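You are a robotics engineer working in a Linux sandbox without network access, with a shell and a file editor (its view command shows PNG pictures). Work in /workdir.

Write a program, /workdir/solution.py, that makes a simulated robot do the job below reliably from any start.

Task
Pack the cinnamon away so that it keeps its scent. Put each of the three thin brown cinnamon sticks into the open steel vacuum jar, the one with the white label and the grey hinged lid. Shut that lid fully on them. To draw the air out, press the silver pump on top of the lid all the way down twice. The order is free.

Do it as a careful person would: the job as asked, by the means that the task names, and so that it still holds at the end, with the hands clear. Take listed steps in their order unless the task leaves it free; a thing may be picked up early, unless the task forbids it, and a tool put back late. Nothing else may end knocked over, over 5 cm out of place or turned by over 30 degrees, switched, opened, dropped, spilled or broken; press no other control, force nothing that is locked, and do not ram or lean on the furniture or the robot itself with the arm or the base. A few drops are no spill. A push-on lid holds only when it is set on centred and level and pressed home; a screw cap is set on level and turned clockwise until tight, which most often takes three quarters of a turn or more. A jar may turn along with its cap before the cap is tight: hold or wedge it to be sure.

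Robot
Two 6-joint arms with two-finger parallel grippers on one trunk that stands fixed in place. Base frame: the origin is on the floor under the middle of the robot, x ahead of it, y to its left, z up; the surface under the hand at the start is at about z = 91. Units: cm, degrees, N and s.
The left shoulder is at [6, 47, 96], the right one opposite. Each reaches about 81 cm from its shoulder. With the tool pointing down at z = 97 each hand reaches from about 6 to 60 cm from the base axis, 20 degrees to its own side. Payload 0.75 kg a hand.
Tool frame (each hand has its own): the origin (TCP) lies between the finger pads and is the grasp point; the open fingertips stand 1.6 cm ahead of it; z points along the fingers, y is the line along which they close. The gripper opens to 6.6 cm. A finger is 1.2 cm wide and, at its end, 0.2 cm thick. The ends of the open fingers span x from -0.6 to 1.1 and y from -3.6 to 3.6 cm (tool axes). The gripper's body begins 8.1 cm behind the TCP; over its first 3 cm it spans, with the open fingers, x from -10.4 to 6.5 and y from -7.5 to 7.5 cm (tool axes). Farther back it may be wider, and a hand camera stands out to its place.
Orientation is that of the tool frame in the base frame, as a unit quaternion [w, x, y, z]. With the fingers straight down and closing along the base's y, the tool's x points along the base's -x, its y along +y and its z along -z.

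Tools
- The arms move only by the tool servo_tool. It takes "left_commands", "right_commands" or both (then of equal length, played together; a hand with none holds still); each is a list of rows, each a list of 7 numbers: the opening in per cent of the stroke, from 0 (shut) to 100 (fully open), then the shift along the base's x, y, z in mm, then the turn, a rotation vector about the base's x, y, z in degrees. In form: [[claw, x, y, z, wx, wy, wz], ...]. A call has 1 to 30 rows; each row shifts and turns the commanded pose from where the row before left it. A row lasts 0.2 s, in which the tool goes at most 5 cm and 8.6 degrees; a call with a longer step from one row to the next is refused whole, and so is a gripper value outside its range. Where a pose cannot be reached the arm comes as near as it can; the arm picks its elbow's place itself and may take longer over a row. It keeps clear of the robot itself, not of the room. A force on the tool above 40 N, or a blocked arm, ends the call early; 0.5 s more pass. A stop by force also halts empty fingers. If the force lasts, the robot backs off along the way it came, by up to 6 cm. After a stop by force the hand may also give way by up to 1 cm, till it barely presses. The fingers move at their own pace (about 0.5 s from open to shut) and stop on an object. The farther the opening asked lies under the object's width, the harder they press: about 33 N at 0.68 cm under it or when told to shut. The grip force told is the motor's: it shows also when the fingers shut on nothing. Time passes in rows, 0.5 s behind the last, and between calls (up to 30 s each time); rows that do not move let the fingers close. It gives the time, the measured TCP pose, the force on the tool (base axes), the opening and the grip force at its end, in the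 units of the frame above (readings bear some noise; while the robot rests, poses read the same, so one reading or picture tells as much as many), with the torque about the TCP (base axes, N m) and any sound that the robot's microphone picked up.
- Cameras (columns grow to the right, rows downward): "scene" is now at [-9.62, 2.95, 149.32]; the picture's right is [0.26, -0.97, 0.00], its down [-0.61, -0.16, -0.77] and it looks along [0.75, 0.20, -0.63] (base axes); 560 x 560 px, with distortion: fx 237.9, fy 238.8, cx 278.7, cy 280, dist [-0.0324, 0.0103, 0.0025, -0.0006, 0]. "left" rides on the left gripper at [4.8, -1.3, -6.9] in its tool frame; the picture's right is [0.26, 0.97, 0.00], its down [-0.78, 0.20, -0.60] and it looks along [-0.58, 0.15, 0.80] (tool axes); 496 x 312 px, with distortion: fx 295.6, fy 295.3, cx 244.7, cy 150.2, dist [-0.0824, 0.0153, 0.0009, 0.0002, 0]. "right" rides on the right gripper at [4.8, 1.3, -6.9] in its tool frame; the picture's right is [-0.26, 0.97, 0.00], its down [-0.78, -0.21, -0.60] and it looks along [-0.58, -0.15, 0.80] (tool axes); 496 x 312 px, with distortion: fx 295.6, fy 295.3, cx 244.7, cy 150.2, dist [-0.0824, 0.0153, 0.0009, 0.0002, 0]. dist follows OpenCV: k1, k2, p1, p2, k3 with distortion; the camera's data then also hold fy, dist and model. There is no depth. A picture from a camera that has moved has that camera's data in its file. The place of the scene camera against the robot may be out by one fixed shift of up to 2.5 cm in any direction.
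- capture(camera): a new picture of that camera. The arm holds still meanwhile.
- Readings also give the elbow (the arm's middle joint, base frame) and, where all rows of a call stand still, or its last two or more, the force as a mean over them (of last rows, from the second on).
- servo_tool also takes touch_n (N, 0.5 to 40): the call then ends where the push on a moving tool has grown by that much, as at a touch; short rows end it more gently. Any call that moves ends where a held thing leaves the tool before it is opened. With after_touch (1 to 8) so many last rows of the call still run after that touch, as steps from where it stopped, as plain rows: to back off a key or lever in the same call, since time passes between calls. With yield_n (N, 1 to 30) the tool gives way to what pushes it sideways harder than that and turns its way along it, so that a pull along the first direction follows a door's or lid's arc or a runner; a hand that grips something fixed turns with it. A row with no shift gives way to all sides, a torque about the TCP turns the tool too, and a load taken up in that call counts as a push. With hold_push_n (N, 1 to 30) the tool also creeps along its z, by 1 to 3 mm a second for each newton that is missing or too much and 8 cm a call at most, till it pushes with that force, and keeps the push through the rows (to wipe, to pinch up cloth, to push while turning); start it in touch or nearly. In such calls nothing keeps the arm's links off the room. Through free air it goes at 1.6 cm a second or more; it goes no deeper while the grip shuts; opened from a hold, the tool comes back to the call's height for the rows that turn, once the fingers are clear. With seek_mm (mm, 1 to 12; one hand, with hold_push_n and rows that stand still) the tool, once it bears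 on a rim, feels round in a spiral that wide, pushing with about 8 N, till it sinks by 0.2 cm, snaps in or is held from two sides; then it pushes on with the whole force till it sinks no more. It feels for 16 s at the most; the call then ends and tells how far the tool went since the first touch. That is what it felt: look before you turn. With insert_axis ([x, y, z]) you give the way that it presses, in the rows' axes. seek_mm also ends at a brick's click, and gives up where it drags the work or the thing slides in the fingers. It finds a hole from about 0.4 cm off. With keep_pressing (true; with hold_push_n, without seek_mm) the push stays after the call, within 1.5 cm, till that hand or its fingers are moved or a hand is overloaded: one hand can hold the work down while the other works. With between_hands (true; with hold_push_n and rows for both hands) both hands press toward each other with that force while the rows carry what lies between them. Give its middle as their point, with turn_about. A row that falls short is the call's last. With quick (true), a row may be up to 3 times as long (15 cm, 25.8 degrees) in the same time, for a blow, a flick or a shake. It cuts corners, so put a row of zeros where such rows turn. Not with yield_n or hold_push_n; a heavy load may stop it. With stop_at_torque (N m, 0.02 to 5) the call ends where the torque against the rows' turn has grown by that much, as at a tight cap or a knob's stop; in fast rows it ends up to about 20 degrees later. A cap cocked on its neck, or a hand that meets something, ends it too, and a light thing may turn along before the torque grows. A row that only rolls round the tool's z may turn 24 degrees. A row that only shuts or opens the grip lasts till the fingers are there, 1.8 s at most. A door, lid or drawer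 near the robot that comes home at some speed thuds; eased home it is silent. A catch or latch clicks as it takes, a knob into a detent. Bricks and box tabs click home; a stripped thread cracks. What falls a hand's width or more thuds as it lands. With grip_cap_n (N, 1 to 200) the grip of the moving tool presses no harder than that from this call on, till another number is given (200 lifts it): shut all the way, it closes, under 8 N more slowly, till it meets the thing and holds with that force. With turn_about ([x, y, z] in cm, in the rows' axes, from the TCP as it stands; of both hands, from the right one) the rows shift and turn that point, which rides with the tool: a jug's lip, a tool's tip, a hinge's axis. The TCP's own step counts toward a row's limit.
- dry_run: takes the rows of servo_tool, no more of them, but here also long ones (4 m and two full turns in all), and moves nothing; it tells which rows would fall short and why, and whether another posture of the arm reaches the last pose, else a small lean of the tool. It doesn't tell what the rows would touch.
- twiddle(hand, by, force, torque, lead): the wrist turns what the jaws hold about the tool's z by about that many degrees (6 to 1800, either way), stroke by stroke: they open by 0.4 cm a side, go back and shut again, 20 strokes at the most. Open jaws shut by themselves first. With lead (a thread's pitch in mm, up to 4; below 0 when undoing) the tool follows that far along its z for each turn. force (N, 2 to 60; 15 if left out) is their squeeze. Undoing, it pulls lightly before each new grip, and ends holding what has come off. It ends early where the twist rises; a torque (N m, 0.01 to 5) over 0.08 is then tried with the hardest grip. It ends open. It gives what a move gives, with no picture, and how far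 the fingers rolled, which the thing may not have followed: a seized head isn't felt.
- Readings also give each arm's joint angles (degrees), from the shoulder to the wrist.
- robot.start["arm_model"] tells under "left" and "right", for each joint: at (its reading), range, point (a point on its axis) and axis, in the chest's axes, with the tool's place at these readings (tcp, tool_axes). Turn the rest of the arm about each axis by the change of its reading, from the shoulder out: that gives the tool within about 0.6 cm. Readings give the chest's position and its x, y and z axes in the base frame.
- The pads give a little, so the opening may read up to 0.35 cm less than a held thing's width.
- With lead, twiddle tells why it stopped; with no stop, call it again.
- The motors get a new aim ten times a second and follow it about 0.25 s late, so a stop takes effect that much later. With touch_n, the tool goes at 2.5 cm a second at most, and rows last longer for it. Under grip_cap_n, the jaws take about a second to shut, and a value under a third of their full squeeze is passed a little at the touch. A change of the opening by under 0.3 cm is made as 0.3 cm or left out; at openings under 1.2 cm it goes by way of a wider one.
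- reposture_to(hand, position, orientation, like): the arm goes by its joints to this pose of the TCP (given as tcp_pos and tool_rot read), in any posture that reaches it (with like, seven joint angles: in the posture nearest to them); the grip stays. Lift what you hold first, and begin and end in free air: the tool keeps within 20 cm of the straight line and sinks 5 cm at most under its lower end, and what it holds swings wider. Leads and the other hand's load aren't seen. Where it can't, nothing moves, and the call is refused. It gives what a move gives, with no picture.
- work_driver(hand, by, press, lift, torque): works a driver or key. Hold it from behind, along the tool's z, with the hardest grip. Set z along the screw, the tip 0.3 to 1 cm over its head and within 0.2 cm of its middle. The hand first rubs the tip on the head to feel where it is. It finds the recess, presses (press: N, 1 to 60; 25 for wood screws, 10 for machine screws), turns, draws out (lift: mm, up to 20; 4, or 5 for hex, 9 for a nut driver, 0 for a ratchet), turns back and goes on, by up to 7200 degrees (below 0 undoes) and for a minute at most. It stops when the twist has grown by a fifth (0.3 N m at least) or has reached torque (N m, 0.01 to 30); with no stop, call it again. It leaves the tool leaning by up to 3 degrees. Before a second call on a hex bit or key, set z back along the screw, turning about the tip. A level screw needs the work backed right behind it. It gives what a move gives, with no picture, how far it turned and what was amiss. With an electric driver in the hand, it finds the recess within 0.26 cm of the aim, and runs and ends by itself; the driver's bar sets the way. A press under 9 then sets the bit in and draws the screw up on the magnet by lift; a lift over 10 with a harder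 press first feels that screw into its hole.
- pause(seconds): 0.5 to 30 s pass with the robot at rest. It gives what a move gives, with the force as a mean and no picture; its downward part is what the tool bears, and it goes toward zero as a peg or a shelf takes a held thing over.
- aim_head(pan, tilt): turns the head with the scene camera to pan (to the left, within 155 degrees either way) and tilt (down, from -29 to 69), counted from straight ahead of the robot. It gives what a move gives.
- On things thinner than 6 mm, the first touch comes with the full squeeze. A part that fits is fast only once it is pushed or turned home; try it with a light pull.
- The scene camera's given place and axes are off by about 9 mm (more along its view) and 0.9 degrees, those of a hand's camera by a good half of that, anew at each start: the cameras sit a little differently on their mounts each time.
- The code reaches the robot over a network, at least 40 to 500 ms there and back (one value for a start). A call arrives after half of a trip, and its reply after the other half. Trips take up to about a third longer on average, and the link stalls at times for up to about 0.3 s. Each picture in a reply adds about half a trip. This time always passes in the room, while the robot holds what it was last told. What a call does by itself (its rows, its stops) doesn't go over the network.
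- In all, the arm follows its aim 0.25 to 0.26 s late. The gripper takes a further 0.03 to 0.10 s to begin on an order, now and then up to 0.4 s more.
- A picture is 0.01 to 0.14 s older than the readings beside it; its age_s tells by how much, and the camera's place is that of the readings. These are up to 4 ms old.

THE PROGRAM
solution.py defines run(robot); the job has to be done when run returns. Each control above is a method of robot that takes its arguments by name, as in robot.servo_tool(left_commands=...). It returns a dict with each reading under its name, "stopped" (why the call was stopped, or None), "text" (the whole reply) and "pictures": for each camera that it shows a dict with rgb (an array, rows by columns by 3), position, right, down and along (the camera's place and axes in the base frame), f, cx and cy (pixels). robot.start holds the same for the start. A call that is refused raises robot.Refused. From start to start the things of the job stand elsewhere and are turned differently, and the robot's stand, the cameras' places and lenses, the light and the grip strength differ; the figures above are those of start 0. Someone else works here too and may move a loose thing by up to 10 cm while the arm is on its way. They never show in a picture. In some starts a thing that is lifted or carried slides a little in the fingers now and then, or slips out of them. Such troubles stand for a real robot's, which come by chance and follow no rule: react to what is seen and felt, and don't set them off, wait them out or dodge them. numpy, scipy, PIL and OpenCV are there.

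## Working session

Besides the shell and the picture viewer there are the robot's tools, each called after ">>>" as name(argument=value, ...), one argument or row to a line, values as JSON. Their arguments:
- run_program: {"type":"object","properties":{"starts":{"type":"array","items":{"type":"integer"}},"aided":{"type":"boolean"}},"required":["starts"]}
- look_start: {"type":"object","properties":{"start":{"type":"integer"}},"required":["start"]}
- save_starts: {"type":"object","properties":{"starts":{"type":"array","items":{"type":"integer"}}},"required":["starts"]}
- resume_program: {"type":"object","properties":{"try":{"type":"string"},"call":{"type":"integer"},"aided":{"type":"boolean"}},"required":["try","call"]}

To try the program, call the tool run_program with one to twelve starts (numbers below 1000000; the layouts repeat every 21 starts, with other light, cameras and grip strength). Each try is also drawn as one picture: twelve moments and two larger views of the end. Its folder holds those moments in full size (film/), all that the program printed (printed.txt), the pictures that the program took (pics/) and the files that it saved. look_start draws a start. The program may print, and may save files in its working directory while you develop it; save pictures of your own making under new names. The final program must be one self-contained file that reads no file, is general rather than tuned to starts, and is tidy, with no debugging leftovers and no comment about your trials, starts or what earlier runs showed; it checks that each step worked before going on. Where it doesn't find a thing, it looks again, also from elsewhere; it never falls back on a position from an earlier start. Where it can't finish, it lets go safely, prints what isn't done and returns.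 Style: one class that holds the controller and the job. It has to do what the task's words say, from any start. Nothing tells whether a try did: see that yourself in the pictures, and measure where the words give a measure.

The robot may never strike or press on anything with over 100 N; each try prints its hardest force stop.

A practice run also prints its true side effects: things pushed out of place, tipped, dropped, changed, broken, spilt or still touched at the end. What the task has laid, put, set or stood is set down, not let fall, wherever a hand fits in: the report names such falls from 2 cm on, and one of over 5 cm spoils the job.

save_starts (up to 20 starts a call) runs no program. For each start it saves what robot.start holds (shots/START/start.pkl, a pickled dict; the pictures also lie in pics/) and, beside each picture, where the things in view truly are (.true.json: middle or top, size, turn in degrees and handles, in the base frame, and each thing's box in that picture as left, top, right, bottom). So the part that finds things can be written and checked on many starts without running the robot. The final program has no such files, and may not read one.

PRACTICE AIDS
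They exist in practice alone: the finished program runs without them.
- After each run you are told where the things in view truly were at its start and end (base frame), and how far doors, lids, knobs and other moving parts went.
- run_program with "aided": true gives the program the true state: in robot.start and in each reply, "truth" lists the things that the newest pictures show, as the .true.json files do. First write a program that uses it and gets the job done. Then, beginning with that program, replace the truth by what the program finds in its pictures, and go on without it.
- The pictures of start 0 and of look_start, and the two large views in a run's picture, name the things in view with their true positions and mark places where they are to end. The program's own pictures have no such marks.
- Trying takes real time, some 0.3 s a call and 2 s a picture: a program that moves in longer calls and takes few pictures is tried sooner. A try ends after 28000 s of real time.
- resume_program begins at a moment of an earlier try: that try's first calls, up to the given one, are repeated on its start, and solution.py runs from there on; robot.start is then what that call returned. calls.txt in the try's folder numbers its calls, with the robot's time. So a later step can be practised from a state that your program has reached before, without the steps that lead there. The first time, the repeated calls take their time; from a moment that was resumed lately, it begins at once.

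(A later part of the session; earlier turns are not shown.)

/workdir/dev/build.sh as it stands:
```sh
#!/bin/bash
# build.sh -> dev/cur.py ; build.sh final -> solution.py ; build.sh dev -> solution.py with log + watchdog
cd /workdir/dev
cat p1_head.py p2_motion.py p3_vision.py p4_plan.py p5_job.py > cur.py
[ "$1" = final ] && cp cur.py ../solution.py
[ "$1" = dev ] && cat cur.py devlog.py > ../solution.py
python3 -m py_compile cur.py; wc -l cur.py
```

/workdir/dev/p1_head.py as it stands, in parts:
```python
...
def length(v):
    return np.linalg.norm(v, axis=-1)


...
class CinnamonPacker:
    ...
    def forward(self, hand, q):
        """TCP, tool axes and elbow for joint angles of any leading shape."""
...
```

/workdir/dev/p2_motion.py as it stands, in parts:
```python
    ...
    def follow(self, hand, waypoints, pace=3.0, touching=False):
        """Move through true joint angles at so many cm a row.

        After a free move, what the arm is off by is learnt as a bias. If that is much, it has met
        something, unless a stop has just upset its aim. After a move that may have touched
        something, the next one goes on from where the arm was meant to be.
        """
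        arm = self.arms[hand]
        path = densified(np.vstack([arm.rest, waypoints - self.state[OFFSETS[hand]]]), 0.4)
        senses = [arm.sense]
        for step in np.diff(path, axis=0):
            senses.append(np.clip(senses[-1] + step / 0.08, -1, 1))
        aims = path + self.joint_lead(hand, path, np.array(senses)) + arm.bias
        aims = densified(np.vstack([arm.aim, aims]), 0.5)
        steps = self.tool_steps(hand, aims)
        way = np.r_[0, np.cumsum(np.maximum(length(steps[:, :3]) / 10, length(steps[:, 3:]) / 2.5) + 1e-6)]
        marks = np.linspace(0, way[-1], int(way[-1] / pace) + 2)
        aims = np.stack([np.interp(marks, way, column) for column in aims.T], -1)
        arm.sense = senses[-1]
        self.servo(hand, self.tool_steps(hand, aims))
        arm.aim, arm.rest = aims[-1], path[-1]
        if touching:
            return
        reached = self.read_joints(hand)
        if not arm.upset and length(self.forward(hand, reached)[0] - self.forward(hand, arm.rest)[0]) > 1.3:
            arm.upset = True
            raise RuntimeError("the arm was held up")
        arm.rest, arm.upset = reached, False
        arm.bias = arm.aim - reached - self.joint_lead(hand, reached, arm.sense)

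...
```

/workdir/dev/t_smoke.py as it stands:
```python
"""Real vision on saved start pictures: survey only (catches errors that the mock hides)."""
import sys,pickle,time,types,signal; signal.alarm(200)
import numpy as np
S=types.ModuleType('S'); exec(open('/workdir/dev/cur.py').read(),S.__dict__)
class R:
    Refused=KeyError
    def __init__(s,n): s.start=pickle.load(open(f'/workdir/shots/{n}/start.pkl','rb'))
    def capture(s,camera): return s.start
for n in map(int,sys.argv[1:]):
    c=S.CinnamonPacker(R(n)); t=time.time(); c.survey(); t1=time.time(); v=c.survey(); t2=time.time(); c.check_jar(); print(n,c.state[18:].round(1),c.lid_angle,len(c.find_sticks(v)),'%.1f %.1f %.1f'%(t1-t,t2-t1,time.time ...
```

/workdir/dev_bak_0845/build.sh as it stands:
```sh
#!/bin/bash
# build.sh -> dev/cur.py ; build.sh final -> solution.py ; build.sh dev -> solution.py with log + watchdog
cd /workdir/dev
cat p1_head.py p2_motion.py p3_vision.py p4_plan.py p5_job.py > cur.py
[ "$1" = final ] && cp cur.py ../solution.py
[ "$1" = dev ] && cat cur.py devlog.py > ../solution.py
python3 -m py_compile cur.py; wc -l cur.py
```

```bash
cd /workdir/dev; python3 - <<'E'
def sub(f,a,b,n=1):
    s=open(f).read(); assert s.count(a)>=1,(f,a); s=s.replace(a,b); open(f,'w').write(s)
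sub('p2_motion.py','''        if not arm.upset and length(self.forward(hand, reached)[0] - self.forward(hand, arm.rest)[0]) > 1.3:
''','''        tcp, meant = self.forward(hand, np.array([reached, arm.rest]))[0]
        if not arm.upset and length(tcp - meant) > 0.5 + 0.018 * length(tcp - arm.shoulder):
''')
E
./build.sh dev; export OMP_NUM_THREADS=1; timeout 200 python3 sim.py 8 9 0 log & timeout 300 python3 t_smoke.py 3 22 | tail -5; wait
```

```text
1264 cur.py
3 [34.3 -8.7 -1.4] 110.0 2 1.1 0.5 0.8
22 [37.8 -0.5 37.2] 110.0 3 0.8 0.5 0.7
8 inside 3 lid 0.0 strokes 2 minc 1.16 t 184 calls 83 cpu 15
```

>>> run_program(
  starts=[22,25,29,40,21,28,33,36,37,38,39,20],
  aided=true,
)

```text
start 22: the program ran to its end; ended at 226 s after 123 calls; force stops 0; side effects: none; picture: runs/011_start22/film.png
truly, at the start (base frame, cm): cinnamon stick middle [35.7, 15.6, 91.4], turned 12.0 degrees; vacuum jar middle [36.9, 0.2, 97.5], turned -53.0 degrees; cinnamon stick middle [45.2, 15.4, 91.4], turned 103.0 degrees; cinnamon stick middle [32.8, -17.5, 91.4], turned 91.0 degrees; vacuum jar lid middle [44.1, 5.7, 109.6], turned to 110.0 degrees (shut 0.0, open 110.0); bread slice middle [38.3, -43.5, 92.9]; sponge middle [38.0, 40.0, 92.5]; bread board middle [38.5, -37.0, 91.6], turned 90.0 degrees; bread slice middle [38.3, -30.5, 92.9]; toaster browning dial middle [51.2, -43.0, 94.8], turned to 100.0 degrees (shut 0.0, open 250.0); toaster lever middle [62.1, -40.0, 103.6], slid to -0.0 (shut 0.0, open 7.6); toaster middle [65.2, -40.0, 100.5], turned -90.0 degrees; plate drawer middle [50.3, -46.1, 76.6], slid to 0.0 (shut 0.0, open 39.0)
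truly, at the end (base frame, cm): cinnamon stick middle [39.2, 0.0, 92.0], turned -158.0 degrees; vacuum jar middle [36.7, 0.1, 97.5], turned -52.0 degrees; cinnamon stick middle [38.9, 2.1, 94.8], turned -145.0 degrees; cinnamon stick middle [36.0, 0.3, 91.9], turned -31.0 degrees; vacuum jar lid middle [36.7, 0.1, 105.0], turned to -0.0 degrees (shut 0.0, open 110.0); vacuum jar pump middle [36.7, 0.1, 108.6], slid to -0.0 (shut 0.0, open 2.0); bread slice middle [38.3, -43.5, 92.9]; sponge middle [38.0, 40.0, 92.5]; bread board middle [38.5, -37.0, 91.6], turned 90.0 degrees; bread slice middle [38.3, -30.5, 92.9]; toaster browning dial middle [51.2, -43.0, 94.8], turned to 100.0 degrees (shut 0.0, open 250.0); toaster lever middle [62.1, -40.0, 103.6], slid to -0.0 (shut 0.0, open 7.6); toaster middle [65.2, -40.0, 100.5], turned -90.0 degrees; plate drawer middle [50.3, -46.1, 76.6], slid to 0.0 (shut 0.0, open 39.0)
truly, parts that move: vacuum jar lid turns from 0 (shut) to 110 (open) degrees: 110 at the start, -0 to 110 on the way, -0 at the end; toaster browning dial turns from 0 (shut) to 250 (open) degrees: 100 at the start, 100 to 100 on the way, 100 at the end; toaster lever slides from 0 (shut) to 76 (open) mm: -0 at the start, -0 to -0 on the way, -0 at the end; plate drawer slides from 0 (shut) to 390 (open) mm: 0 at the start, 0 to 0 on the way, 0 at the end; sandwich press switch turns from -7 (shut) to 7 (open) degrees: -7 at the start, -7 to -7 on the way, -7 at the end; sandwich press plate turns from 0 (shut) to 100 (open) degrees: -0 at the start, -0 to -0 on the way, -0 at the end; dishwasher program dial turns from 0 (shut) to 240 (open) degrees: 0 at the start, 0 to 0 on the way, 0 at the end; vacuum jar pump slides from 0 (shut) to 20 (open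) mm: -0 at the start, -0 to 20 on the way, -0 at the end
end: packed 3 strokes 2 t 225.9 pics 38

start 25: the program ran to its end; ended at 534 s after 215 calls; force stops 1, the hardest at 40 N; side effects: none; picture: runs/011_start25/film.png
truly, at the start (base frame, cm): cinnamon stick middle [45.0, 13.1, 91.4], turned 139.0 degrees; vacuum jar middle [36.9, 1.0, 97.5], turned -76.0 degrees; cinnamon stick middle [39.1, 24.9, 91.4], turned 92.0 degrees; cinnamon stick middle [33.1, -14.3, 91.4], turned -56.0 degrees; vacuum jar lid middle [45.7, 3.2, 109.6], turned to 110.0 degrees (shut 0.0, open 110.0); bread slice middle [38.3, -43.5, 92.9]; sponge middle [38.0, 40.0, 92.5]; bread board middle [38.5, -37.0, 91.6], turned 90.0 degrees; bread slice middle [38.3, -30.5, 92.9]; toaster browning dial middle [51.2, -43.0, 94.8], turned to 100.0 degrees (shut 0.0, open 250.0); toaster cancel button middle [51.5, -37.0, 94.8], slid to -0.0 (shut 0.0, open 0.2); toaster lever middle [62.1, -40.0, 103.6], slid to -0.0 (shut 0.0, open 7.6); toaster middle [65.2, -40.0, 100.5], turned -90.0 degrees; plate drawer middle [50.3, -46.1, 76.6], slid to 0.0 (shut 0.0, open 39.0)
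truly, at the end (base frame, cm): cinnamon stick middle [48.1, 5.6, 91.4], turned 104.0 degrees; vacuum jar middle [36.9, 1.0, 97.5], turned -76.0 degrees; cinnamon stick middle [37.5, 0.0, 91.9], turned 32.0 degrees; cinnamon stick middle [38.9, 1.1, 92.5], turned 2.0 degrees; vacuum jar lid middle [45.7, 3.2, 109.6], turned to 110.0 degrees (shut 0.0, open 110.0); bread slice middle [38.3, -43.5, 92.9]; sponge middle [38.0, 40.0, 92.5]; bread board middle [38.5, -37.0, 91.6], turned 90.0 degrees; bread slice middle [38.3, -30.5, 92.9]; toaster browning dial middle [51.2, -43.0, 94.8], turned to 100.0 degrees (shut 0.0, open 250.0); toaster cancel button middle [51.5, -37.0, 94.8], slid to -0.0 (shut 0.0, open 0.2); toaster lever middle [62.1, -40.0, 103.6], slid to -0.0 (shut 0.0, open 7.6); toaster middle [65.2, -40.0, 100.5], turned -90.0 degrees; plate drawer middle [50.3, -46.1, 76.6], slid to 0.0 (shut 0.0, open 39.0)
truly, parts that move: vacuum jar lid turns from 0 (shut) to 110 (open) degrees: 110 at the start, 110 to 110 on the way, 110 at the end; toaster browning dial turns from 0 (shut) to 250 (open) degrees: 100 at the start, 100 to 100 on the way, 100 at the end; toaster cancel button slides from 0 (shut) to 2 (open) mm: -0 at the start, -0 to -0 on the way, -0 at the end; toaster lever slides from 0 (shut) to 76 (open) mm: -0 at the start, -0 to -0 on the way, -0 at the end; plate drawer slides from 0 (shut) to 390 (open) mm: 0 at the start, 0 to 0 on the way, 0 at the end; sandwich press switch turns from -7 (shut) to 7 (open) degrees: -7 at the start, -7 to -7 on the way, -7 at the end; sandwich press plate turns from 0 (shut) to 100 (open) degrees: -0 at the start, -0 to 0.4 on the way, -0 at the end; dishwasher program dial turns from 0 (shut) to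 240 (open) degrees: 0 at the start, 0 to 0 on the way, 0 at the end
Setback: the fingers have missed the stick
Setback: the fingers have missed the stick
Setback: stopped in row 1 (left hand): the force on the tool passed its limit at 40 N (the readings are from after the stop); the commanded pose is now the measured one
Setback: the fingers have missed the stick
Setback: the fingers have missed the stick
Setback: the arm was held up
Setback: the arm was held up
Setback: no arm has the reach and the room to take a stick
Setback: a stick is nowhere to be seen
Setback: no arm has the reach and the room to take a stick
Setback: a stick is nowhere to be seen
Setback: no arm has the reach and the room to take a stick
Not done: put the three sticks into the jar; shut the lid; press the pump twice
end: packed 2 strokes 0 t 533.7 pics 72

start 29: the program ran to its end; ended at 228 s after 117 calls; force stops 0; side effects: none; picture: runs/011_start29/film.png
truly, at the start (base frame, cm): cinnamon stick middle [46.3, 3.8, 91.4], turned -66.0 degrees; vacuum jar middle [39.3, -10.4, 97.5], turned -37.0 degrees; cinnamon stick middle [41.2, 23.9, 91.4], turned 25.0 degrees; cinnamon stick middle [37.0, -20.8, 91.4], turned 90.0 degrees; vacuum jar lid middle [44.8, -3.1, 109.6], turned to 110.0 degrees (shut 0.0, open 110.0); bread slice middle [38.3, -43.5, 92.9]; sponge middle [38.0, 40.0, 92.5]; bread board middle [38.5, -37.0, 91.6], turned 90.0 degrees; bread slice middle [38.3, -30.5, 92.9]; toaster browning dial middle [51.2, -43.0, 94.8], turned to 100.0 degrees (shut 0.0, open 250.0); toaster cancel button middle [51.5, -37.0, 94.8], slid to -0.0 (shut 0.0, open 0.2); toaster lever middle [62.1, -40.0, 103.6], slid to -0.0 (shut 0.0, open 7.6); toaster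 middle [65.2, -40.0, 100.5], turned -90.0 degrees; plate drawer middle [50.3, -46.1, 76.6], slid to 0.0 (shut 0.0, open 39.0)
truly, at the end (base frame, cm): cinnamon stick middle [37.9, -8.2, 92.9], turned -133.0 degrees; vacuum jar middle [39.3, -10.4, 97.5], turned -37.0 degrees; cinnamon stick middle [38.7, -9.2, 91.9], turned -127.0 degrees; cinnamon stick middle [38.6, -10.9, 91.9], turned -129.0 degrees; vacuum jar lid middle [39.2, -10.5, 105.0], turned to -0.0 degrees (shut 0.0, open 110.0); vacuum jar pump middle [39.3, -10.4, 108.6], slid to -0.0 (shut 0.0, open 2.0); bread slice middle [38.3, -43.5, 92.9]; sponge middle [38.0, 40.0, 92.5]; bread board middle [38.5, -37.0, 91.6], turned 90.0 degrees; bread slice middle [38.3, -30.5, 92.9]; toaster browning dial middle [51.2, -43.0, 94.8], turned to 100.0 degrees (shut 0.0, open 250.0); toaster cancel button middle [51.5, -37.0, 94.8], slid to -0.0 (shut 0.0, open 0.2); toaster lever middle [62.1, -40.0, 103.6], slid to -0.0 (shut 0.0, open 7.6); toaster middle [65.2, -40.0, 100.5], turned -90.0 degrees; plate drawer middle [50.3, -46.1, 76.6], slid to 0.0 (shut 0.0, open 39.0)
truly, parts that move: vacuum jar lid turns from 0 (shut) to 110 (open) degrees: 110 at the start, -0 to 110 on the way, -0 at the end; toaster browning dial turns from 0 (shut) to 250 (open) degrees: 100 at the start, 100 to 100 on the way, 100 at the end; toaster cancel button slides from 0 (shut) to 2 (open) mm: -0 at the start, -0 to -0 on the way, -0 at the end; toaster lever slides from 0 (shut) to 76 (open) mm: -0 at the start, -0 to -0 on the way, -0 at the end; plate drawer slides from 0 (shut) to 390 (open) mm: 0 at the start, 0 to 0 on the way, 0 at the end; sandwich press plate turns from 0 (shut) to 100 (open) degrees: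 -0 at the start, -0 to -0 on the way, -0 at the end; dishwasher program dial turns from 0 (shut) to 240 (open) degrees: 0 at the start, 0 to 0 on the way, 0 at the end; sandwich press switch turns from -7 (shut) to 7 (open) degrees: -7 at the start, -7 to -7 on the way, -7 at the end
end: packed 3 strokes 2 t 227.8 pics 38

start 40: the program ran to its end; ended at 249 s after 117 calls; force stops 0; side effects: none; picture: runs/011_start40/film.png
truly, at the start (base frame, cm): cinnamon stick middle [50.2, 19.3, 91.4], turned 170.0 degrees; vacuum jar middle [43.4, -1.9, 97.5], turned -128.0 degrees; cinnamon stick middle [41.7, 10.7, 91.4], turned 76.0 degrees; cinnamon stick middle [43.9, -14.2, 91.4], turned 104.0 degrees; vacuum jar lid middle [50.6, -7.5, 109.6], turned to 110.0 degrees (shut 0.0, open 110.0); sponge middle [43.0, 45.0, 92.5]; bread slice middle [43.3, -38.5, 92.9]; bread board middle [43.5, -32.0, 91.6], turned 90.0 degrees; bread slice middle [43.3, -25.5, 92.9]; toaster browning dial middle [56.2, -38.0, 94.8], turned to 100.0 degrees (shut 0.0, open 250.0); toaster lever middle [67.1, -35.0, 103.6], slid to -0.0 (shut 0.0, open 7.6); chickpea pot middle [31.9, -84.0, 95.2], turned 0.0 degrees; dishwasher power button middle [37.2, 29.1, 77.1], slid to -0.0 (shut 0.0, open 0.2)
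truly, at the end (base frame, cm): cinnamon stick middle [43.6, 0.2, 92.6], turned -59.0 degrees; vacuum jar middle [43.3, -1.9, 97.5], turned -128.0 degrees; cinnamon stick middle [42.5, -1.5, 91.9], turned -126.0 degrees; cinnamon stick middle [41.9, 0.3, 92.7], turned -59.0 degrees; vacuum jar lid middle [43.3, -1.8, 105.0], turned to -0.0 degrees (shut 0.0, open 110.0); vacuum jar pump middle [43.3, -1.9, 108.6], slid to -0.0 (shut 0.0, open 2.0); sponge middle [43.0, 45.0, 92.5]; bread slice middle [43.3, -38.5, 92.9]; bread board middle [43.5, -32.0, 91.6], turned 90.0 degrees; bread slice middle [43.3, -25.5, 92.9]; toaster browning dial middle [56.2, -38.0, 94.8], turned to 100.0 degrees (shut 0.0, open 250.0); toaster lever middle [67.1, -35.0, 103.6], slid to -0.0 (shut 0.0, open 7.6); chickpea pot middle [31.9, -84.0, 95.2], turned 0.0 degrees; dishwasher power button middle [37.2, 29.1, 77.1], slid to -0.0 (shut 0.0, open 0.2)
truly, parts that move: vacuum jar lid turns from 0 (shut) to 110 (open) degrees: 110 at the start, -0 to 110 on the way, -0 at the end; toaster browning dial turns from 0 (shut) to 250 (open) degrees: 100 at the start, 100 to 100 on the way, 100 at the end; toaster lever slides from 0 (shut) to 76 (open) mm: -0 at the start, -0 to -0 on the way, -0 at the end; dishwasher power button slides from 0 (shut) to 2 (open) mm: -0 at the start, -0 to -0 on the way, -0 at the end; sandwich press plate turns from 0 (shut) to 100 (open) degrees: -0 at the start, -0 to -0 on the way, -0 at the end; dishwasher program dial turns from 0 (shut) to 240 (open) degrees: 0 at the start, 0 to 0 on the way, 0 at the end; sandwich press switch turns from -7 (shut) to 7 (open) degrees: -7 at the start, -7 to -7 on the way, -7 at the end; toaster cancel button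 slides from 0 (shut) to 2 (open) mm: -0 at the start, -0 to -0 on the way, -0 at the end
end: packed 3 strokes 2 t 248.5 pics 38

start 21: the program ran to its end; ended at 223 s after 121 calls; force stops 0; side effects: none; picture: runs/011_start21/film.png
truly, at the start (base frame, cm): cinnamon stick middle [46.1, 19.4, 91.4], turned -30.0 degrees; vacuum jar middle [37.1, 4.5, 97.5], turned -87.0 degrees; cinnamon stick middle [46.7, 34.4, 91.4], turned -54.0 degrees; cinnamon stick middle [42.7, -14.6, 91.4], turned -4.0 degrees; vacuum jar lid middle [46.2, 4.9, 109.6], turned to 110.0 degrees (shut 0.0, open 110.0); bread slice middle [38.3, -43.5, 92.9]; sponge middle [38.0, 40.0, 92.5]; bread board middle [38.5, -37.0, 91.6], turned 90.0 degrees; bread slice middle [38.3, -30.5, 92.9]; toaster browning dial middle [51.2, -43.0, 94.8], turned to 100.0 degrees (shut 0.0, open 250.0); toaster cancel button middle [51.5, -37.0, 94.8], slid to -0.0 (shut 0.0, open 0.2); toaster lever middle [62.1, -40.0, 103.6], slid to -0.0 (shut 0.0, open 7.6); toaster middle [65.2, -40.0, 100.5], turned -90.0 degrees; plate drawer middle [50.3, -46.1, 76.6], slid to 0.0 (shut 0.0, open 39.0)
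truly, at the end (base frame, cm): cinnamon stick middle [39.5, 2.0, 95.0], turned 56.0 degrees; vacuum jar middle [37.0, 4.5, 97.5], turned -87.0 degrees; cinnamon stick middle [37.3, 3.1, 92.0], turned -166.0 degrees; vacuum jar lid middle [36.9, 4.5, 105.0], turned to -0.0 degrees (shut 0.0, open 110.0); vacuum jar pump middle [37.0, 4.5, 108.6], slid to -0.0 (shut 0.0, open 2.0); bread slice middle [38.3, -43.5, 92.9]; sponge middle [38.0, 40.0, 92.5]; bread board middle [38.5, -37.0, 91.6], turned 90.0 degrees; bread slice middle [38.3, -30.5, 92.9]; toaster browning dial middle [51.2, -43.0, 94.8], turned to 100.0 degrees (shut 0.0, open 250.0); toaster cancel button middle [51.5, -37.0, 94.8], slid to -0.0 (shut 0.0, open 0.2); toaster lever middle [62.1, -40.0, 103.6], slid to -0.0 (shut 0.0, open 7.6); toaster middle [65.2, -40.0, 100.5], turned -90.0 degrees; plate drawer middle [50.3, -46.1, 76.6], slid to 0.0 (shut 0.0, open 39.0)
truly, parts that move: vacuum jar lid turns from 0 (shut) to 110 (open) degrees: 110 at the start, -0 to 110 on the way, -0 at the end; toaster browning dial turns from 0 (shut) to 250 (open) degrees: 100 at the start, 100 to 100 on the way, 100 at the end; toaster cancel button slides from 0 (shut) to 2 (open) mm: -0 at the start, -0 to -0 on the way, -0 at the end; toaster lever slides from 0 (shut) to 76 (open) mm: -0 at the start, -0 to -0 on the way, -0 at the end; plate drawer slides from 0 (shut) to 390 (open) mm: 0 at the start, 0 to 0 on the way, 0 at the end; sandwich press switch turns from -7 (shut) to 7 (open) degrees: -7 at the start, -7 to -7 on the way, -7 at the end; sandwich press plate turns from 0 (shut) to 100 (open) degrees: -0 at the start, -0 to -0 on the way, -0 at the end; dishwasher program dial turns from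 0 (shut) to 240 (open) degrees: 0 at the start, 0 to 0 on the way, 0 at the end
end: packed 3 strokes 2 t 222.4 pics 38

start 28: the program ran to its end; ended at 264 s after 118 calls; force stops 0; side effects: none; picture: runs/011_start28/film.png
truly, at the start (base frame, cm): cinnamon stick middle [45.7, 22.8, 91.4], turned -87.0 degrees; vacuum jar middle [40.3, -0.8, 97.5], turned 6.0 degrees; cinnamon stick middle [46.9, 15.1, 91.4], turned 28.0 degrees; cinnamon stick middle [37.9, -17.4, 91.4], turned -28.0 degrees; vacuum jar lid middle [39.4, 8.3, 109.6], turned to 110.0 degrees (shut 0.0, open 110.0); vacuum jar pump middle [39.0, 11.6, 108.3], slid to -0.0 (shut 0.0, open 2.0); bread slice middle [38.3, -48.5, 92.9]; bread board middle [38.5, -42.0, 91.6], turned 90.0 degrees; bread slice middle [38.3, -35.5, 92.9]; sponge middle [38.0, 35.0, 92.5]; toaster browning dial middle [51.2, -48.0, 94.8], turned to 100.0 degrees (shut 0.0, open 250.0); toaster cancel button middle [51.5, -42.0, 94.8], slid to -0.0 (shut 0.0, open 0.2); toaster lever middle [62.1, -45.0, 103.6], slid to -0.0 (shut 0.0, open 7.6); toaster middle [65.2, -45.0, 100.5], turned -90.0 degrees; spray bottle middle [43.0, 84.0, 104.5], turned -150.0 degrees; bread bin lid middle [69.8, 61.0, 104.8], turned to -0.0 degrees (shut 0.0, open 98.0)
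truly, at the end (base frame, cm): vacuum jar middle [40.3, -0.8, 97.5], turned 6.0 degrees; cinnamon stick middle [40.7, -2.0, 92.9], turned -94.0 degrees; cinnamon stick middle [40.4, -2.2, 92.0], turned 132.0 degrees; vacuum jar lid middle [40.3, -0.9, 105.0], turned to -0.0 degrees (shut 0.0, open 110.0); vacuum jar pump middle [40.3, -0.8, 108.6], slid to -0.0 (shut 0.0, open 2.0); bread slice middle [38.3, -48.5, 92.9]; bread board middle [38.5, -42.0, 91.6], turned 90.0 degrees; bread slice middle [38.3, -35.5, 92.9]; sponge middle [38.0, 35.0, 92.5]; toaster browning dial middle [51.2, -48.0, 94.8], turned to 100.0 degrees (shut 0.0, open 250.0); toaster cancel button middle [51.5, -42.0, 94.8], slid to -0.0 (shut 0.0, open 0.2); toaster lever middle [62.1, -45.0, 103.6], slid to -0.0 (shut 0.0, open 7.6); toaster middle [65.2, -45.0, 100.5], turned -90.0 degrees; spray bottle middle [43.0, 84.0, 104.5], turned -150.0 degrees; bread bin lid middle [69.8, 61.0, 104.8], turned to -0.0 degrees (shut 0.0, open 98.0); plate drawer middle [50.3, -51.1, 76.6], slid to 0.0 (shut 0.0, open 39.0)
truly, parts that move: vacuum jar lid turns from 0 (shut) to 110 (open) degrees: 110 at the start, -0 to 110 on the way, -0 at the end; vacuum jar pump slides from 0 (shut) to 20 (open) mm: -0 at the start, -0 to 20 on the way, -0 at the end; toaster browning dial turns from 0 (shut) to 250 (open) degrees: 100 at the start, 100 to 100 on the way, 100 at the end; toaster cancel button slides from 0 (shut) to 2 (open) mm: -0 at the start, -0 to -0 on the way, -0 at the end; toaster lever slides from 0 (shut) to 76 (open) mm: -0 at the start, -0 to -0 on the way, -0 at the end; bread bin lid turns from 0 (shut) to 98 (open) degrees: -0 at the start, -0 to -0 on the way, -0 at the end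; sandwich press switch turns from -7 (shut) to 7 (open) degrees: -7 at the start, -7 to -7 on the way, -7 at the end; sandwich press plate turns from 0 (shut) to 100 (open) degrees: -0 at the start, -0 to -0 on the way, -0 at the end
end: packed 3 strokes 2 t 263.6 pics 38

start 33: the program ran to its end; ended at 709 s after 279 calls; force stops 0; side effects: none; picture: runs/011_start33/film.png
truly, at the start (base frame, cm): cinnamon stick middle [42.4, 9.4, 91.4], turned 53.0 degrees; vacuum jar middle [37.1, -7.3, 97.5], turned -120.0 degrees; cinnamon stick middle [33.4, 27.9, 91.4], turned -102.0 degrees; cinnamon stick middle [47.4, -15.0, 91.4], turned 10.0 degrees; vacuum jar lid middle [44.9, -11.9, 109.6], turned to 110.0 degrees (shut 0.0, open 110.0); bread slice middle [38.3, -43.5, 92.9]; sponge middle [38.0, 40.0, 92.5]; bread board middle [38.5, -37.0, 91.6], turned 90.0 degrees; bread slice middle [38.3, -30.5, 92.9]; toaster browning dial middle [51.2, -43.0, 94.8], turned to 100.0 degrees (shut 0.0, open 250.0); toaster cancel button middle [51.5, -37.0, 94.8], slid to -0.0 (shut 0.0, open 0.2); toaster lever middle [62.1, -40.0, 103.6], slid to -0.0 (shut 0.0, open 7.6); toaster middle [65.2, -40.0, 100.5], turned -90.0 degrees; plate drawer middle [50.3, -46.1, 76.6], slid to 0.0 (shut 0.0, open 39.0)
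truly, at the end (base frame, cm): vacuum jar middle [37.1, -7.3, 97.5], turned -120.0 degrees; cinnamon stick middle [47.4, -15.0, 91.4], turned 10.0 degrees; vacuum jar lid middle [44.9, -11.9, 109.6], turned to 110.0 degrees (shut 0.0, open 110.0); bread slice middle [38.3, -43.5, 92.9]; sponge middle [38.0, 40.0, 92.5]; bread board middle [38.5, -37.0, 91.6], turned 90.0 degrees; bread slice middle [38.3, -30.5, 92.9]; toaster browning dial middle [51.2, -43.0, 94.8], turned to 100.0 degrees (shut 0.0, open 250.0); toaster cancel button middle [51.5, -37.0, 94.8], slid to -0.0 (shut 0.0, open 0.2); toaster lever middle [62.1, -40.0, 103.6], slid to -0.0 (shut 0.0, open 7.6); toaster middle [65.2, -40.0, 100.5], turned -90.0 degrees; plate drawer middle [50.3, -46.1, 76.6], slid to 0.0 (shut 0.0, open 39.0)
truly, parts that move: vacuum jar lid turns from 0 (shut) to 110 (open) degrees: 110 at the start, 110 to 110 on the way, 110 at the end; toaster browning dial turns from 0 (shut) to 250 (open) degrees: 100 at the start, 100 to 100 on the way, 100 at the end; toaster cancel button slides from 0 (shut) to 2 (open) mm: -0 at the start, -0 to -0 on the way, -0 at the end; toaster lever slides from 0 (shut) to 76 (open) mm: -0 at the start, -0 to -0 on the way, -0 at the end; plate drawer slides from 0 (shut) to 390 (open) mm: 0 at the start, 0 to 0 on the way, 0 at the end; sandwich press plate turns from 0 (shut) to 100 (open) degrees: -0 at the start, -0 to -0 on the way, -0 at the end; dishwasher program dial turns from 0 (shut) to 240 (open) degrees: 0 at the start, 0 to 0 on the way, 0 at the end; sandwich press switch turns from -7 (shut) to 7 (open) degrees: -7 at the start, -7 to -7 on the way, -7 at the end
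Setback: the stick is no longer in its place
Setback: the stick is no longer in its place
Setback: the stick is no longer in its place
Setback: a stick is nowhere to be seen
Setback: a stick is nowhere to be seen
Setback: a stick is nowhere to be seen
Setback: a stick is nowhere to be seen
Setback: a stick is nowhere to be seen
Setback: a stick is nowhere to be seen
Setback: a stick is nowhere to be seen
Setback: a stick is nowhere to be seen
Setback: a stick is nowhere to be seen
Not done: put the three sticks into the jar; shut the lid; press the pump twice
end: packed 2 strokes 0 t 709.2 pics 110

start 36: the program ran to its end; ended at 238 s after 121 calls; force stops 0; side effects: none; picture: runs/011_start36/film.png
truly, at the start (base frame, cm): cinnamon stick middle [42.5, 31.4, 91.4], turned -74.0 degrees; vacuum jar middle [44.6, 8.4, 97.5], turned -3.0 degrees; cinnamon stick middle [49.8, 23.1, 91.4], turned 154.0 degrees; cinnamon stick middle [38.0, -4.7, 91.4], turned -84.0 degrees; vacuum jar lid middle [45.1, 17.5, 109.6], turned to 110.0 degrees (shut 0.0, open 110.0); vacuum jar pump middle [45.3, 20.8, 108.3], slid to -0.0 (shut 0.0, open 2.0); bread slice middle [43.3, -43.5, 92.9]; sponge middle [43.0, 40.0, 92.5]; bread board middle [43.5, -37.0, 91.6], turned 90.0 degrees; bread slice middle [43.3, -30.5, 92.9]; toaster browning dial middle [56.2, -43.0, 94.8], turned to 100.0 degrees (shut 0.0, open 250.0); toaster cancel button middle [56.5, -37.0, 94.8], slid to -0.0 (shut 0.0, open 0.2); toaster lever middle [67.1, -40.0, 103.6], slid to -0.0 (shut 0.0, open 7.6); toaster middle [70.2, -40.0, 100.5], turned -90.0 degrees
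truly, at the end (base frame, cm): vacuum jar middle [44.5, 8.4, 97.5], turned -3.0 degrees; cinnamon stick middle [43.0, 10.3, 91.9], turned 90.0 degrees; vacuum jar lid middle [44.5, 8.2, 105.0], turned to -0.0 degrees (shut 0.0, open 110.0); vacuum jar pump middle [44.5, 8.4, 108.6], slid to -0.0 (shut 0.0, open 2.0); bread slice middle [43.3, -43.5, 92.9]; sponge middle [43.0, 40.0, 92.5]; bread board middle [43.5, -37.0, 91.6], turned 90.0 degrees; bread slice middle [43.3, -30.5, 92.9]; toaster browning dial middle [56.2, -43.0, 94.8], turned to 100.0 degrees (shut 0.0, open 250.0); toaster cancel button middle [56.5, -37.0, 94.8], slid to -0.0 (shut 0.0, open 0.2); toaster lever middle [67.1, -40.0, 103.6], slid to -0.0 (shut 0.0, open 7.6); toaster middle [70.2, -40.0, 100.5], turned -90.0 degrees
truly, parts that move: vacuum jar lid turns from 0 (shut) to 110 (open) degrees: 110 at the start, -0 to 110 on the way, -0 at the end; vacuum jar pump slides from 0 (shut) to 20 (open) mm: -0 at the start, -0 to 20 on the way, -0 at the end; toaster browning dial turns from 0 (shut) to 250 (open) degrees: 100 at the start, 100 to 100 on the way, 100 at the end; toaster cancel button slides from 0 (shut) to 2 (open) mm: -0 at the start, -0 to -0 on the way, -0 at the end; toaster lever slides from 0 (shut) to 76 (open) mm: -0 at the start, -0 to -0 on the way, -0 at the end; sandwich press switch turns from -7 (shut) to 7 (open) degrees: -7 at the start, -7 to -7 on the way, -7 at the end; dishwasher program dial turns from 0 (shut) to 240 (open) degrees: 0 at the start, 0 to 0 on the way, 0 at the end; sandwich press plate turns from 0 (shut) to 100 (open) degrees: -0 at the start, -0 to -0 on the way, -0 at the end
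end: packed 3 strokes 2 t 238.1 pics 38

start 37: the program ran to its end; ended at 218 s after 115 calls; force stops 0; side effects: none; picture: runs/011_start37/film.png
truly, at the start (base frame, cm): cinnamon stick middle [45.2, 25.3, 91.4], turned 127.0 degrees; vacuum jar middle [37.8, 8.7, 97.5], turned -89.0 degrees; cinnamon stick middle [41.7, 35.7, 91.4], turned -128.0 degrees; cinnamon stick middle [37.6, -2.5, 91.4], turned -31.0 degrees; vacuum jar lid middle [46.9, 8.8, 109.6], turned to 110.0 degrees (shut 0.0, open 110.0); sponge middle [38.0, 45.0, 92.5]; bread slice middle [38.3, -38.5, 92.9]; bread board middle [38.5, -32.0, 91.6], turned 90.0 degrees; toaster browning dial middle [51.2, -38.0, 94.8], turned to 100.0 degrees (shut 0.0, open 250.0); bread slice middle [38.3, -25.5, 92.9]; toaster cancel button middle [51.5, -32.0, 94.8], slid to -0.0 (shut 0.0, open 0.2); toaster lever middle [62.1, -35.0, 103.6], slid to -0.0 (shut 0.0, open 7.6); toaster middle [65.2, -35.0, 100.5], turned -90.0 degrees; plate drawer middle [50.3, -41.1, 76.6], slid to 0.0 (shut 0.0, open 39.0); dishwasher program dial middle [31.3, 23.3, 77.7], turned to 0.0 degrees (shut 0.0, open 240.0)
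truly, at the end (base frame, cm): cinnamon stick middle [35.6, 8.1, 91.9], turned -152.0 degrees; vacuum jar middle [37.7, 8.7, 97.5], turned -90.0 degrees; cinnamon stick middle [38.1, 8.2, 91.9], turned -131.0 degrees; cinnamon stick middle [40.4, 9.7, 92.0], turned 165.0 degrees; vacuum jar lid middle [37.6, 8.7, 105.0], turned to -0.0 degrees (shut 0.0, open 110.0); vacuum jar pump middle [37.7, 8.7, 108.6], slid to -0.0 (shut 0.0, open 2.0); sponge middle [38.0, 45.0, 92.5]; bread slice middle [38.3, -38.5, 92.9]; bread board middle [38.5, -32.0, 91.6], turned 90.0 degrees; toaster browning dial middle [51.2, -38.0, 94.8], turned to 100.0 degrees (shut 0.0, open 250.0); bread slice middle [38.3, -25.5, 92.9]; toaster cancel button middle [51.5, -32.0, 94.8], slid to -0.0 (shut 0.0, open 0.2); toaster lever middle [62.1, -35.0, 103.6], slid to -0.0 (shut 0.0, open 7.6); toaster middle [65.2, -35.0, 100.5], turned -90.0 degrees; air release button middle [36.2, 4.7, 106.3], slid to -0.0 (shut 0.0, open 0.3); plate drawer middle [50.3, -41.1, 76.6], slid to 0.0 (shut 0.0, open 39.0)
truly, parts that move: vacuum jar lid turns from 0 (shut) to 110 (open) degrees: 110 at the start, -0 to 110 on the way, -0 at the end; toaster browning dial turns from 0 (shut) to 250 (open) degrees: 100 at the start, 100 to 100 on the way, 100 at the end; toaster cancel button slides from 0 (shut) to 2 (open) mm: -0 at the start, -0 to -0 on the way, -0 at the end; toaster lever slides from 0 (shut) to 76 (open) mm: -0 at the start, -0 to -0 on the way, -0 at the end; plate drawer slides from 0 (shut) to 390 (open) mm: 0 at the start, 0 to 0 on the way, 0 at the end; dishwasher program dial turns from 0 (shut) to 240 (open) degrees: 0 at the start, 0 to 0 on the way, 0 at the end; sandwich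 press switch turns from -7 (shut) to 7 (open) degrees: -7 at the start, -7 to -7 on the way, -7 at the end; sandwich press plate turns from 0 (shut) to 100 (open) degrees: -0 at the start, -0 to -0 on the way, -0 at the end
end: packed 3 strokes 2 t 217.5 pics 38

start 38: the program ran to its end; ended at 258 s after 114 calls; force stops 0; side effects: none; picture: runs/011_start38/film.png
truly, at the start (base frame, cm): cinnamon stick middle [43.0, 12.5, 91.4], turned -137.0 degrees; vacuum jar middle [36.6, -0.5, 97.5], turned -77.0 degrees; cinnamon stick middle [32.5, 20.3, 91.4], turned -149.0 degrees; cinnamon stick middle [45.5, -16.1, 91.4], turned -28.0 degrees; vacuum jar lid middle [45.5, 1.5, 109.6], turned to 110.0 degrees (shut 0.0, open 110.0); bread slice middle [38.3, -40.5, 92.9]; bread slice middle [38.3, -53.5, 92.9]; bread board middle [38.5, -47.0, 91.6], turned 90.0 degrees; sponge middle [38.0, 30.0, 92.5]; toaster cancel button middle [51.5, -47.0, 94.8], slid to -0.0 (shut 0.0, open 0.2); toaster browning dial middle [51.2, -53.0, 94.8], turned to 100.0 degrees (shut 0.0, open 250.0); toaster lever middle [62.1, -50.0, 103.6], slid to -0.0 (shut 0.0, open 7.6); spray bottle middle [43.0, 79.0, 104.5], turned -150.0 degrees; toaster middle [65.2, -50.0, 100.5], turned -90.0 degrees; bread bin lid middle [69.8, 56.0, 104.8], turned to -0.0 degrees (shut 0.0, open 98.0); sandwich press switch middle [52.9, -17.0, 93.8], turned to -7.0 degrees (shut -7.0, open 7.0)
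truly, at the end (base frame, cm): cinnamon stick middle [34.8, -2.2, 92.0], turned -6.0 degrees; vacuum jar middle [36.5, -0.5, 97.5], turned -77.0 degrees; vacuum jar lid middle [36.4, -0.5, 105.0], turned to -0.0 degrees (shut 0.0, open 110.0); vacuum jar pump middle [36.5, -0.5, 108.6], slid to -0.0 (shut 0.0, open 2.0); bread slice middle [38.3, -40.5, 92.9]; bread slice middle [38.3, -53.5, 92.9]; bread board middle [38.5, -47.0, 91.6], turned 90.0 degrees; sponge middle [38.0, 30.0, 92.5]; toaster cancel button middle [51.5, -47.0, 94.8], slid to -0.0 (shut 0.0, open 0.2); toaster browning dial middle [51.2, -53.0, 94.8], turned to 100.0 degrees (shut 0.0, open 250.0); toaster lever middle [62.1, -50.0, 103.6], slid to -0.0 (shut 0.0, open 7.6); spray bottle middle [43.0, 79.0, 104.5], turned -150.0 degrees; toaster middle [65.2, -50.0, 100.5], turned -90.0 degrees; bread bin lid middle [69.8, 56.0, 104.8], turned to -0.0 degrees (shut 0.0, open 98.0); sandwich press switch middle [52.9, -17.0, 93.8], turned to -7.0 degrees (shut -7.0, open 7.0); air release button middle [35.9, -4.8, 106.3], slid to -0.0 (shut 0.0, open 0.3)
truly, parts that move: vacuum jar lid turns from 0 (shut) to 110 (open) degrees: 110 at the start, -0 to 110 on the way, -0 at the end; toaster cancel button slides from 0 (shut) to 2 (open) mm: -0 at the start, -0 to -0 on the way, -0 at the end; toaster browning dial turns from 0 (shut) to 250 (open) degrees: 100 at the start, 100 to 100 on the way, 100 at the end; toaster lever slides from 0 (shut) to 76 (open) mm: -0 at the start, -0 to -0 on the way, -0 at the end; bread bin lid turns from 0 (shut) to 98 (open) degrees: -0 at the start, -0 to -0 on the way, -0 at the end; sandwich press switch turns from -7 (shut) to 7 (open) degrees: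 -7 at the start, -7 to -7 on the way, -7 at the end; dishwasher program dial turns from 0 (shut) to 240 (open) degrees: 0 at the start, 0 to 0 on the way, 0 at the end; sandwich press plate turns from 0 (shut) to 100 (open) degrees: -0 at the start, -0 to -0 on the way, -0 at the end
end: packed 3 strokes 2 t 257.1 pics 38

start 39: the program ran to its end; ended at 240 s after 126 calls; force stops 0; side effects: none; picture: runs/011_start39/film.png
truly, at the start (base frame, cm): cinnamon stick middle [35.6, 15.1, 91.4], turned -107.0 degrees; vacuum jar middle [40.3, -1.0, 97.5], turned -115.0 degrees; cinnamon stick middle [32.1, 29.3, 91.4], turned -162.0 degrees; cinnamon stick middle [30.9, -17.6, 91.4], turned 9.0 degrees; vacuum jar lid middle [48.6, -4.8, 109.6], turned to 110.0 degrees (shut 0.0, open 110.0); bread slice middle [38.3, -53.5, 92.9]; bread slice middle [38.3, -40.5, 92.9]; bread board middle [38.5, -47.0, 91.6], turned 90.0 degrees; sponge middle [38.0, 30.0, 92.5]; toaster cancel button middle [51.5, -47.0, 94.8], slid to -0.0 (shut 0.0, open 0.2); toaster browning dial middle [51.2, -53.0, 94.8], turned to 100.0 degrees (shut 0.0, open 250.0); toaster lever middle [62.1, -50.0, 103.6], slid to -0.0 (shut 0.0, open 7.6); spray bottle trigger middle [46.2, 80.8, 113.5], turned to -0.0 degrees (shut 0.0, open 20.0); spray bottle middle [43.0, 79.0, 104.5], turned -150.0 degrees; toaster middle [65.2, -50.0, 100.5], turned -90.0 degrees; bread bin lid middle [69.8, 56.0, 104.8], turned to -0.0 degrees (shut 0.0, open 98.0)
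truly, at the end (base frame, cm): cinnamon stick middle [43.3, 0.4, 92.7], turned 22.0 degrees; vacuum jar middle [40.3, -1.0, 97.5], turned -114.0 degrees; vacuum jar lid middle [40.2, -0.9, 105.0], turned to -0.0 degrees (shut 0.0, open 110.0); vacuum jar pump middle [40.3, -1.0, 108.6], slid to -0.0 (shut 0.0, open 2.0); bread slice middle [38.3, -53.5, 92.9]; bread slice middle [38.3, -40.5, 92.9]; bread board middle [38.5, -47.0, 91.6], turned 90.0 degrees; toaster cancel button middle [51.5, -47.0, 94.8], slid to -0.0 (shut 0.0, open 0.2); sponge middle [38.0, 30.0, 92.5]; toaster browning dial middle [51.2, -53.0, 94.8], turned to 100.0 degrees (shut 0.0, open 250.0); toaster lever middle [62.1, -50.0, 103.6], slid to -0.0 (shut 0.0, open 7.6); spray bottle trigger middle [46.2, 80.8, 113.5], turned to -0.0 degrees (shut 0.0, open 20.0); spray bottle middle [43.0, 79.0, 104.5], turned -150.0 degrees; toaster middle [65.2, -50.0, 100.5], turned -90.0 degrees; bread bin lid middle [69.8, 56.0, 104.8], turned to -0.0 degrees (shut 0.0, open 98.0); air release button middle [37.3, -4.0, 106.3], slid to -0.0 (shut 0.0, open 0.3)
truly, parts that move: vacuum jar lid turns from 0 (shut) to 110 (open) degrees: 110 at the start, -0 to 110 on the way, -0 at the end; toaster cancel button slides from 0 (shut) to 2 (open) mm: -0 at the start, -0 to -0 on the way, -0 at the end; toaster browning dial turns from 0 (shut) to 250 (open) degrees: 100 at the start, 100 to 100 on the way, 100 at the end; toaster lever slides from 0 (shut) to 76 (open) mm: -0 at the start, -0 to -0 on the way, -0 at the end; spray bottle trigger turns from 0 (shut) to 20 (open) degrees: -0 at the start, -0 to -0 on the way, -0 at the end; bread bin lid turns from 0 (shut) to 98 (open) degrees: -0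 at the start, -0 to -0 on the way, -0 at the end; sandwich press plate turns from 0 (shut) to 100 (open) degrees: -0 at the start, -0 to -0 on the way, -0 at the end; dishwasher program dial turns from 0 (shut) to 240 (open) degrees: 0 at the start, 0 to 0 on the way, 0 at the end
Setback: the stick is no longer in its place
end: packed 3 strokes 2 t 239.6 pics 41

start 20: the program ran to its end; ended at 223 s after 115 calls; force stops 0; side effects: none; picture: runs/011_start20/film.png
truly, at the start (base frame, cm): cinnamon stick middle [39.1, 9.3, 91.4], turned 171.0 degrees; vacuum jar middle [42.4, -8.8, 97.5], turned 136.0 degrees; cinnamon stick middle [34.2, 16.9, 91.4], turned -20.0 degrees; cinnamon stick middle [31.3, -8.0, 91.4], turned -10.0 degrees; vacuum jar lid middle [36.0, -15.3, 109.6], turned to 110.0 degrees (shut 0.0, open 110.0); vacuum jar pump middle [33.7, -17.7, 108.3], slid to -0.0 (shut 0.0, open 2.0); bread slice middle [38.3, -43.5, 92.9]; sponge middle [38.0, 40.0, 92.5]; bread board middle [38.5, -37.0, 91.6], turned 90.0 degrees; bread slice middle [38.3, -30.5, 92.9]; toaster browning dial middle [51.2, -43.0, 94.8], turned to 100.0 degrees (shut 0.0, open 250.0); toaster cancel button middle [51.5, -37.0, 94.8], slid to -0.0 (shut 0.0, open 0.2); air release button middle [32.0, -13.7, 110.5], slid to -0.0 (shut 0.0, open 0.3); toaster lever middle [62.1, -40.0, 103.6], slid to -0.0 (shut 0.0, open 7.6); toaster middle [65.2, -40.0, 100.5], turned -90.0 degrees; plate drawer middle [50.3, -46.1, 76.6], slid to 0.0 (shut 0.0, open 39.0)
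truly, at the end (base frame, cm): vacuum jar middle [42.4, -8.8, 97.5], turned 136.0 degrees; cinnamon stick middle [44.1, -8.4, 91.9], turned 136.0 degrees; vacuum jar lid middle [42.5, -8.7, 105.0], turned to -0.0 degrees (shut 0.0, open 110.0); vacuum jar pump middle [42.4, -8.8, 108.6], slid to -0.0 (shut 0.0, open 2.0); bread slice middle [38.3, -43.5, 92.9]; sponge middle [38.0, 40.0, 92.5]; bread board middle [38.5, -37.0, 91.6], turned 90.0 degrees; bread slice middle [38.3, -30.5, 92.9]; toaster browning dial middle [51.2, -43.0, 94.8], turned to 100.0 degrees (shut 0.0, open 250.0); toaster cancel button middle [51.5, -37.0, 94.8], slid to -0.0 (shut 0.0, open 0.2); toaster lever middle [62.1, -40.0, 103.6], slid to -0.0 (shut 0.0, open 7.6); toaster middle [65.2, -40.0, 100.5], turned -90.0 degrees; plate drawer middle [50.3, -46.1, 76.6], slid to 0.0 (shut 0.0, open 39.0); air release button middle [40.6, -4.9, 106.3], slid to -0.0 (shut 0.0, open 0.3)
truly, parts that move: vacuum jar lid turns from 0 (shut) to 110 (open) degrees: 110 at the start, -0 to 110 on the way, -0 at the end; vacuum jar pump slides from 0 (shut) to 20 (open) mm: -0 at the start, -0 to 20 on the way, -0 at the end; toaster browning dial turns from 0 (shut) to 250 (open) degrees: 100 at the start, 100 to 100 on the way, 100 at the end; toaster cancel button slides from 0 (shut) to 2 (open) mm: -0 at the start, -0 to -0 on the way, -0 at the end; air release button slides from 0 (shut) to 3 (open) mm: -0 at the start, -0 to -0 on the way, -0 at the end; toaster lever slides from 0 (shut) to 76 (open) mm: -0 at the start, -0 to -0 on the way, -0 at the end; plate drawer slides from 0 (shut) to 390 (open) mm: 0 at the start, 0 to 0 on the way, 0 at the end; sandwich press plate turns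 from 0 (shut) to 100 (open) degrees: -0 at the start, -0 to -0 on the way, -0 at the end
end: packed 3 strokes 2 t 222.4 pics 38
```

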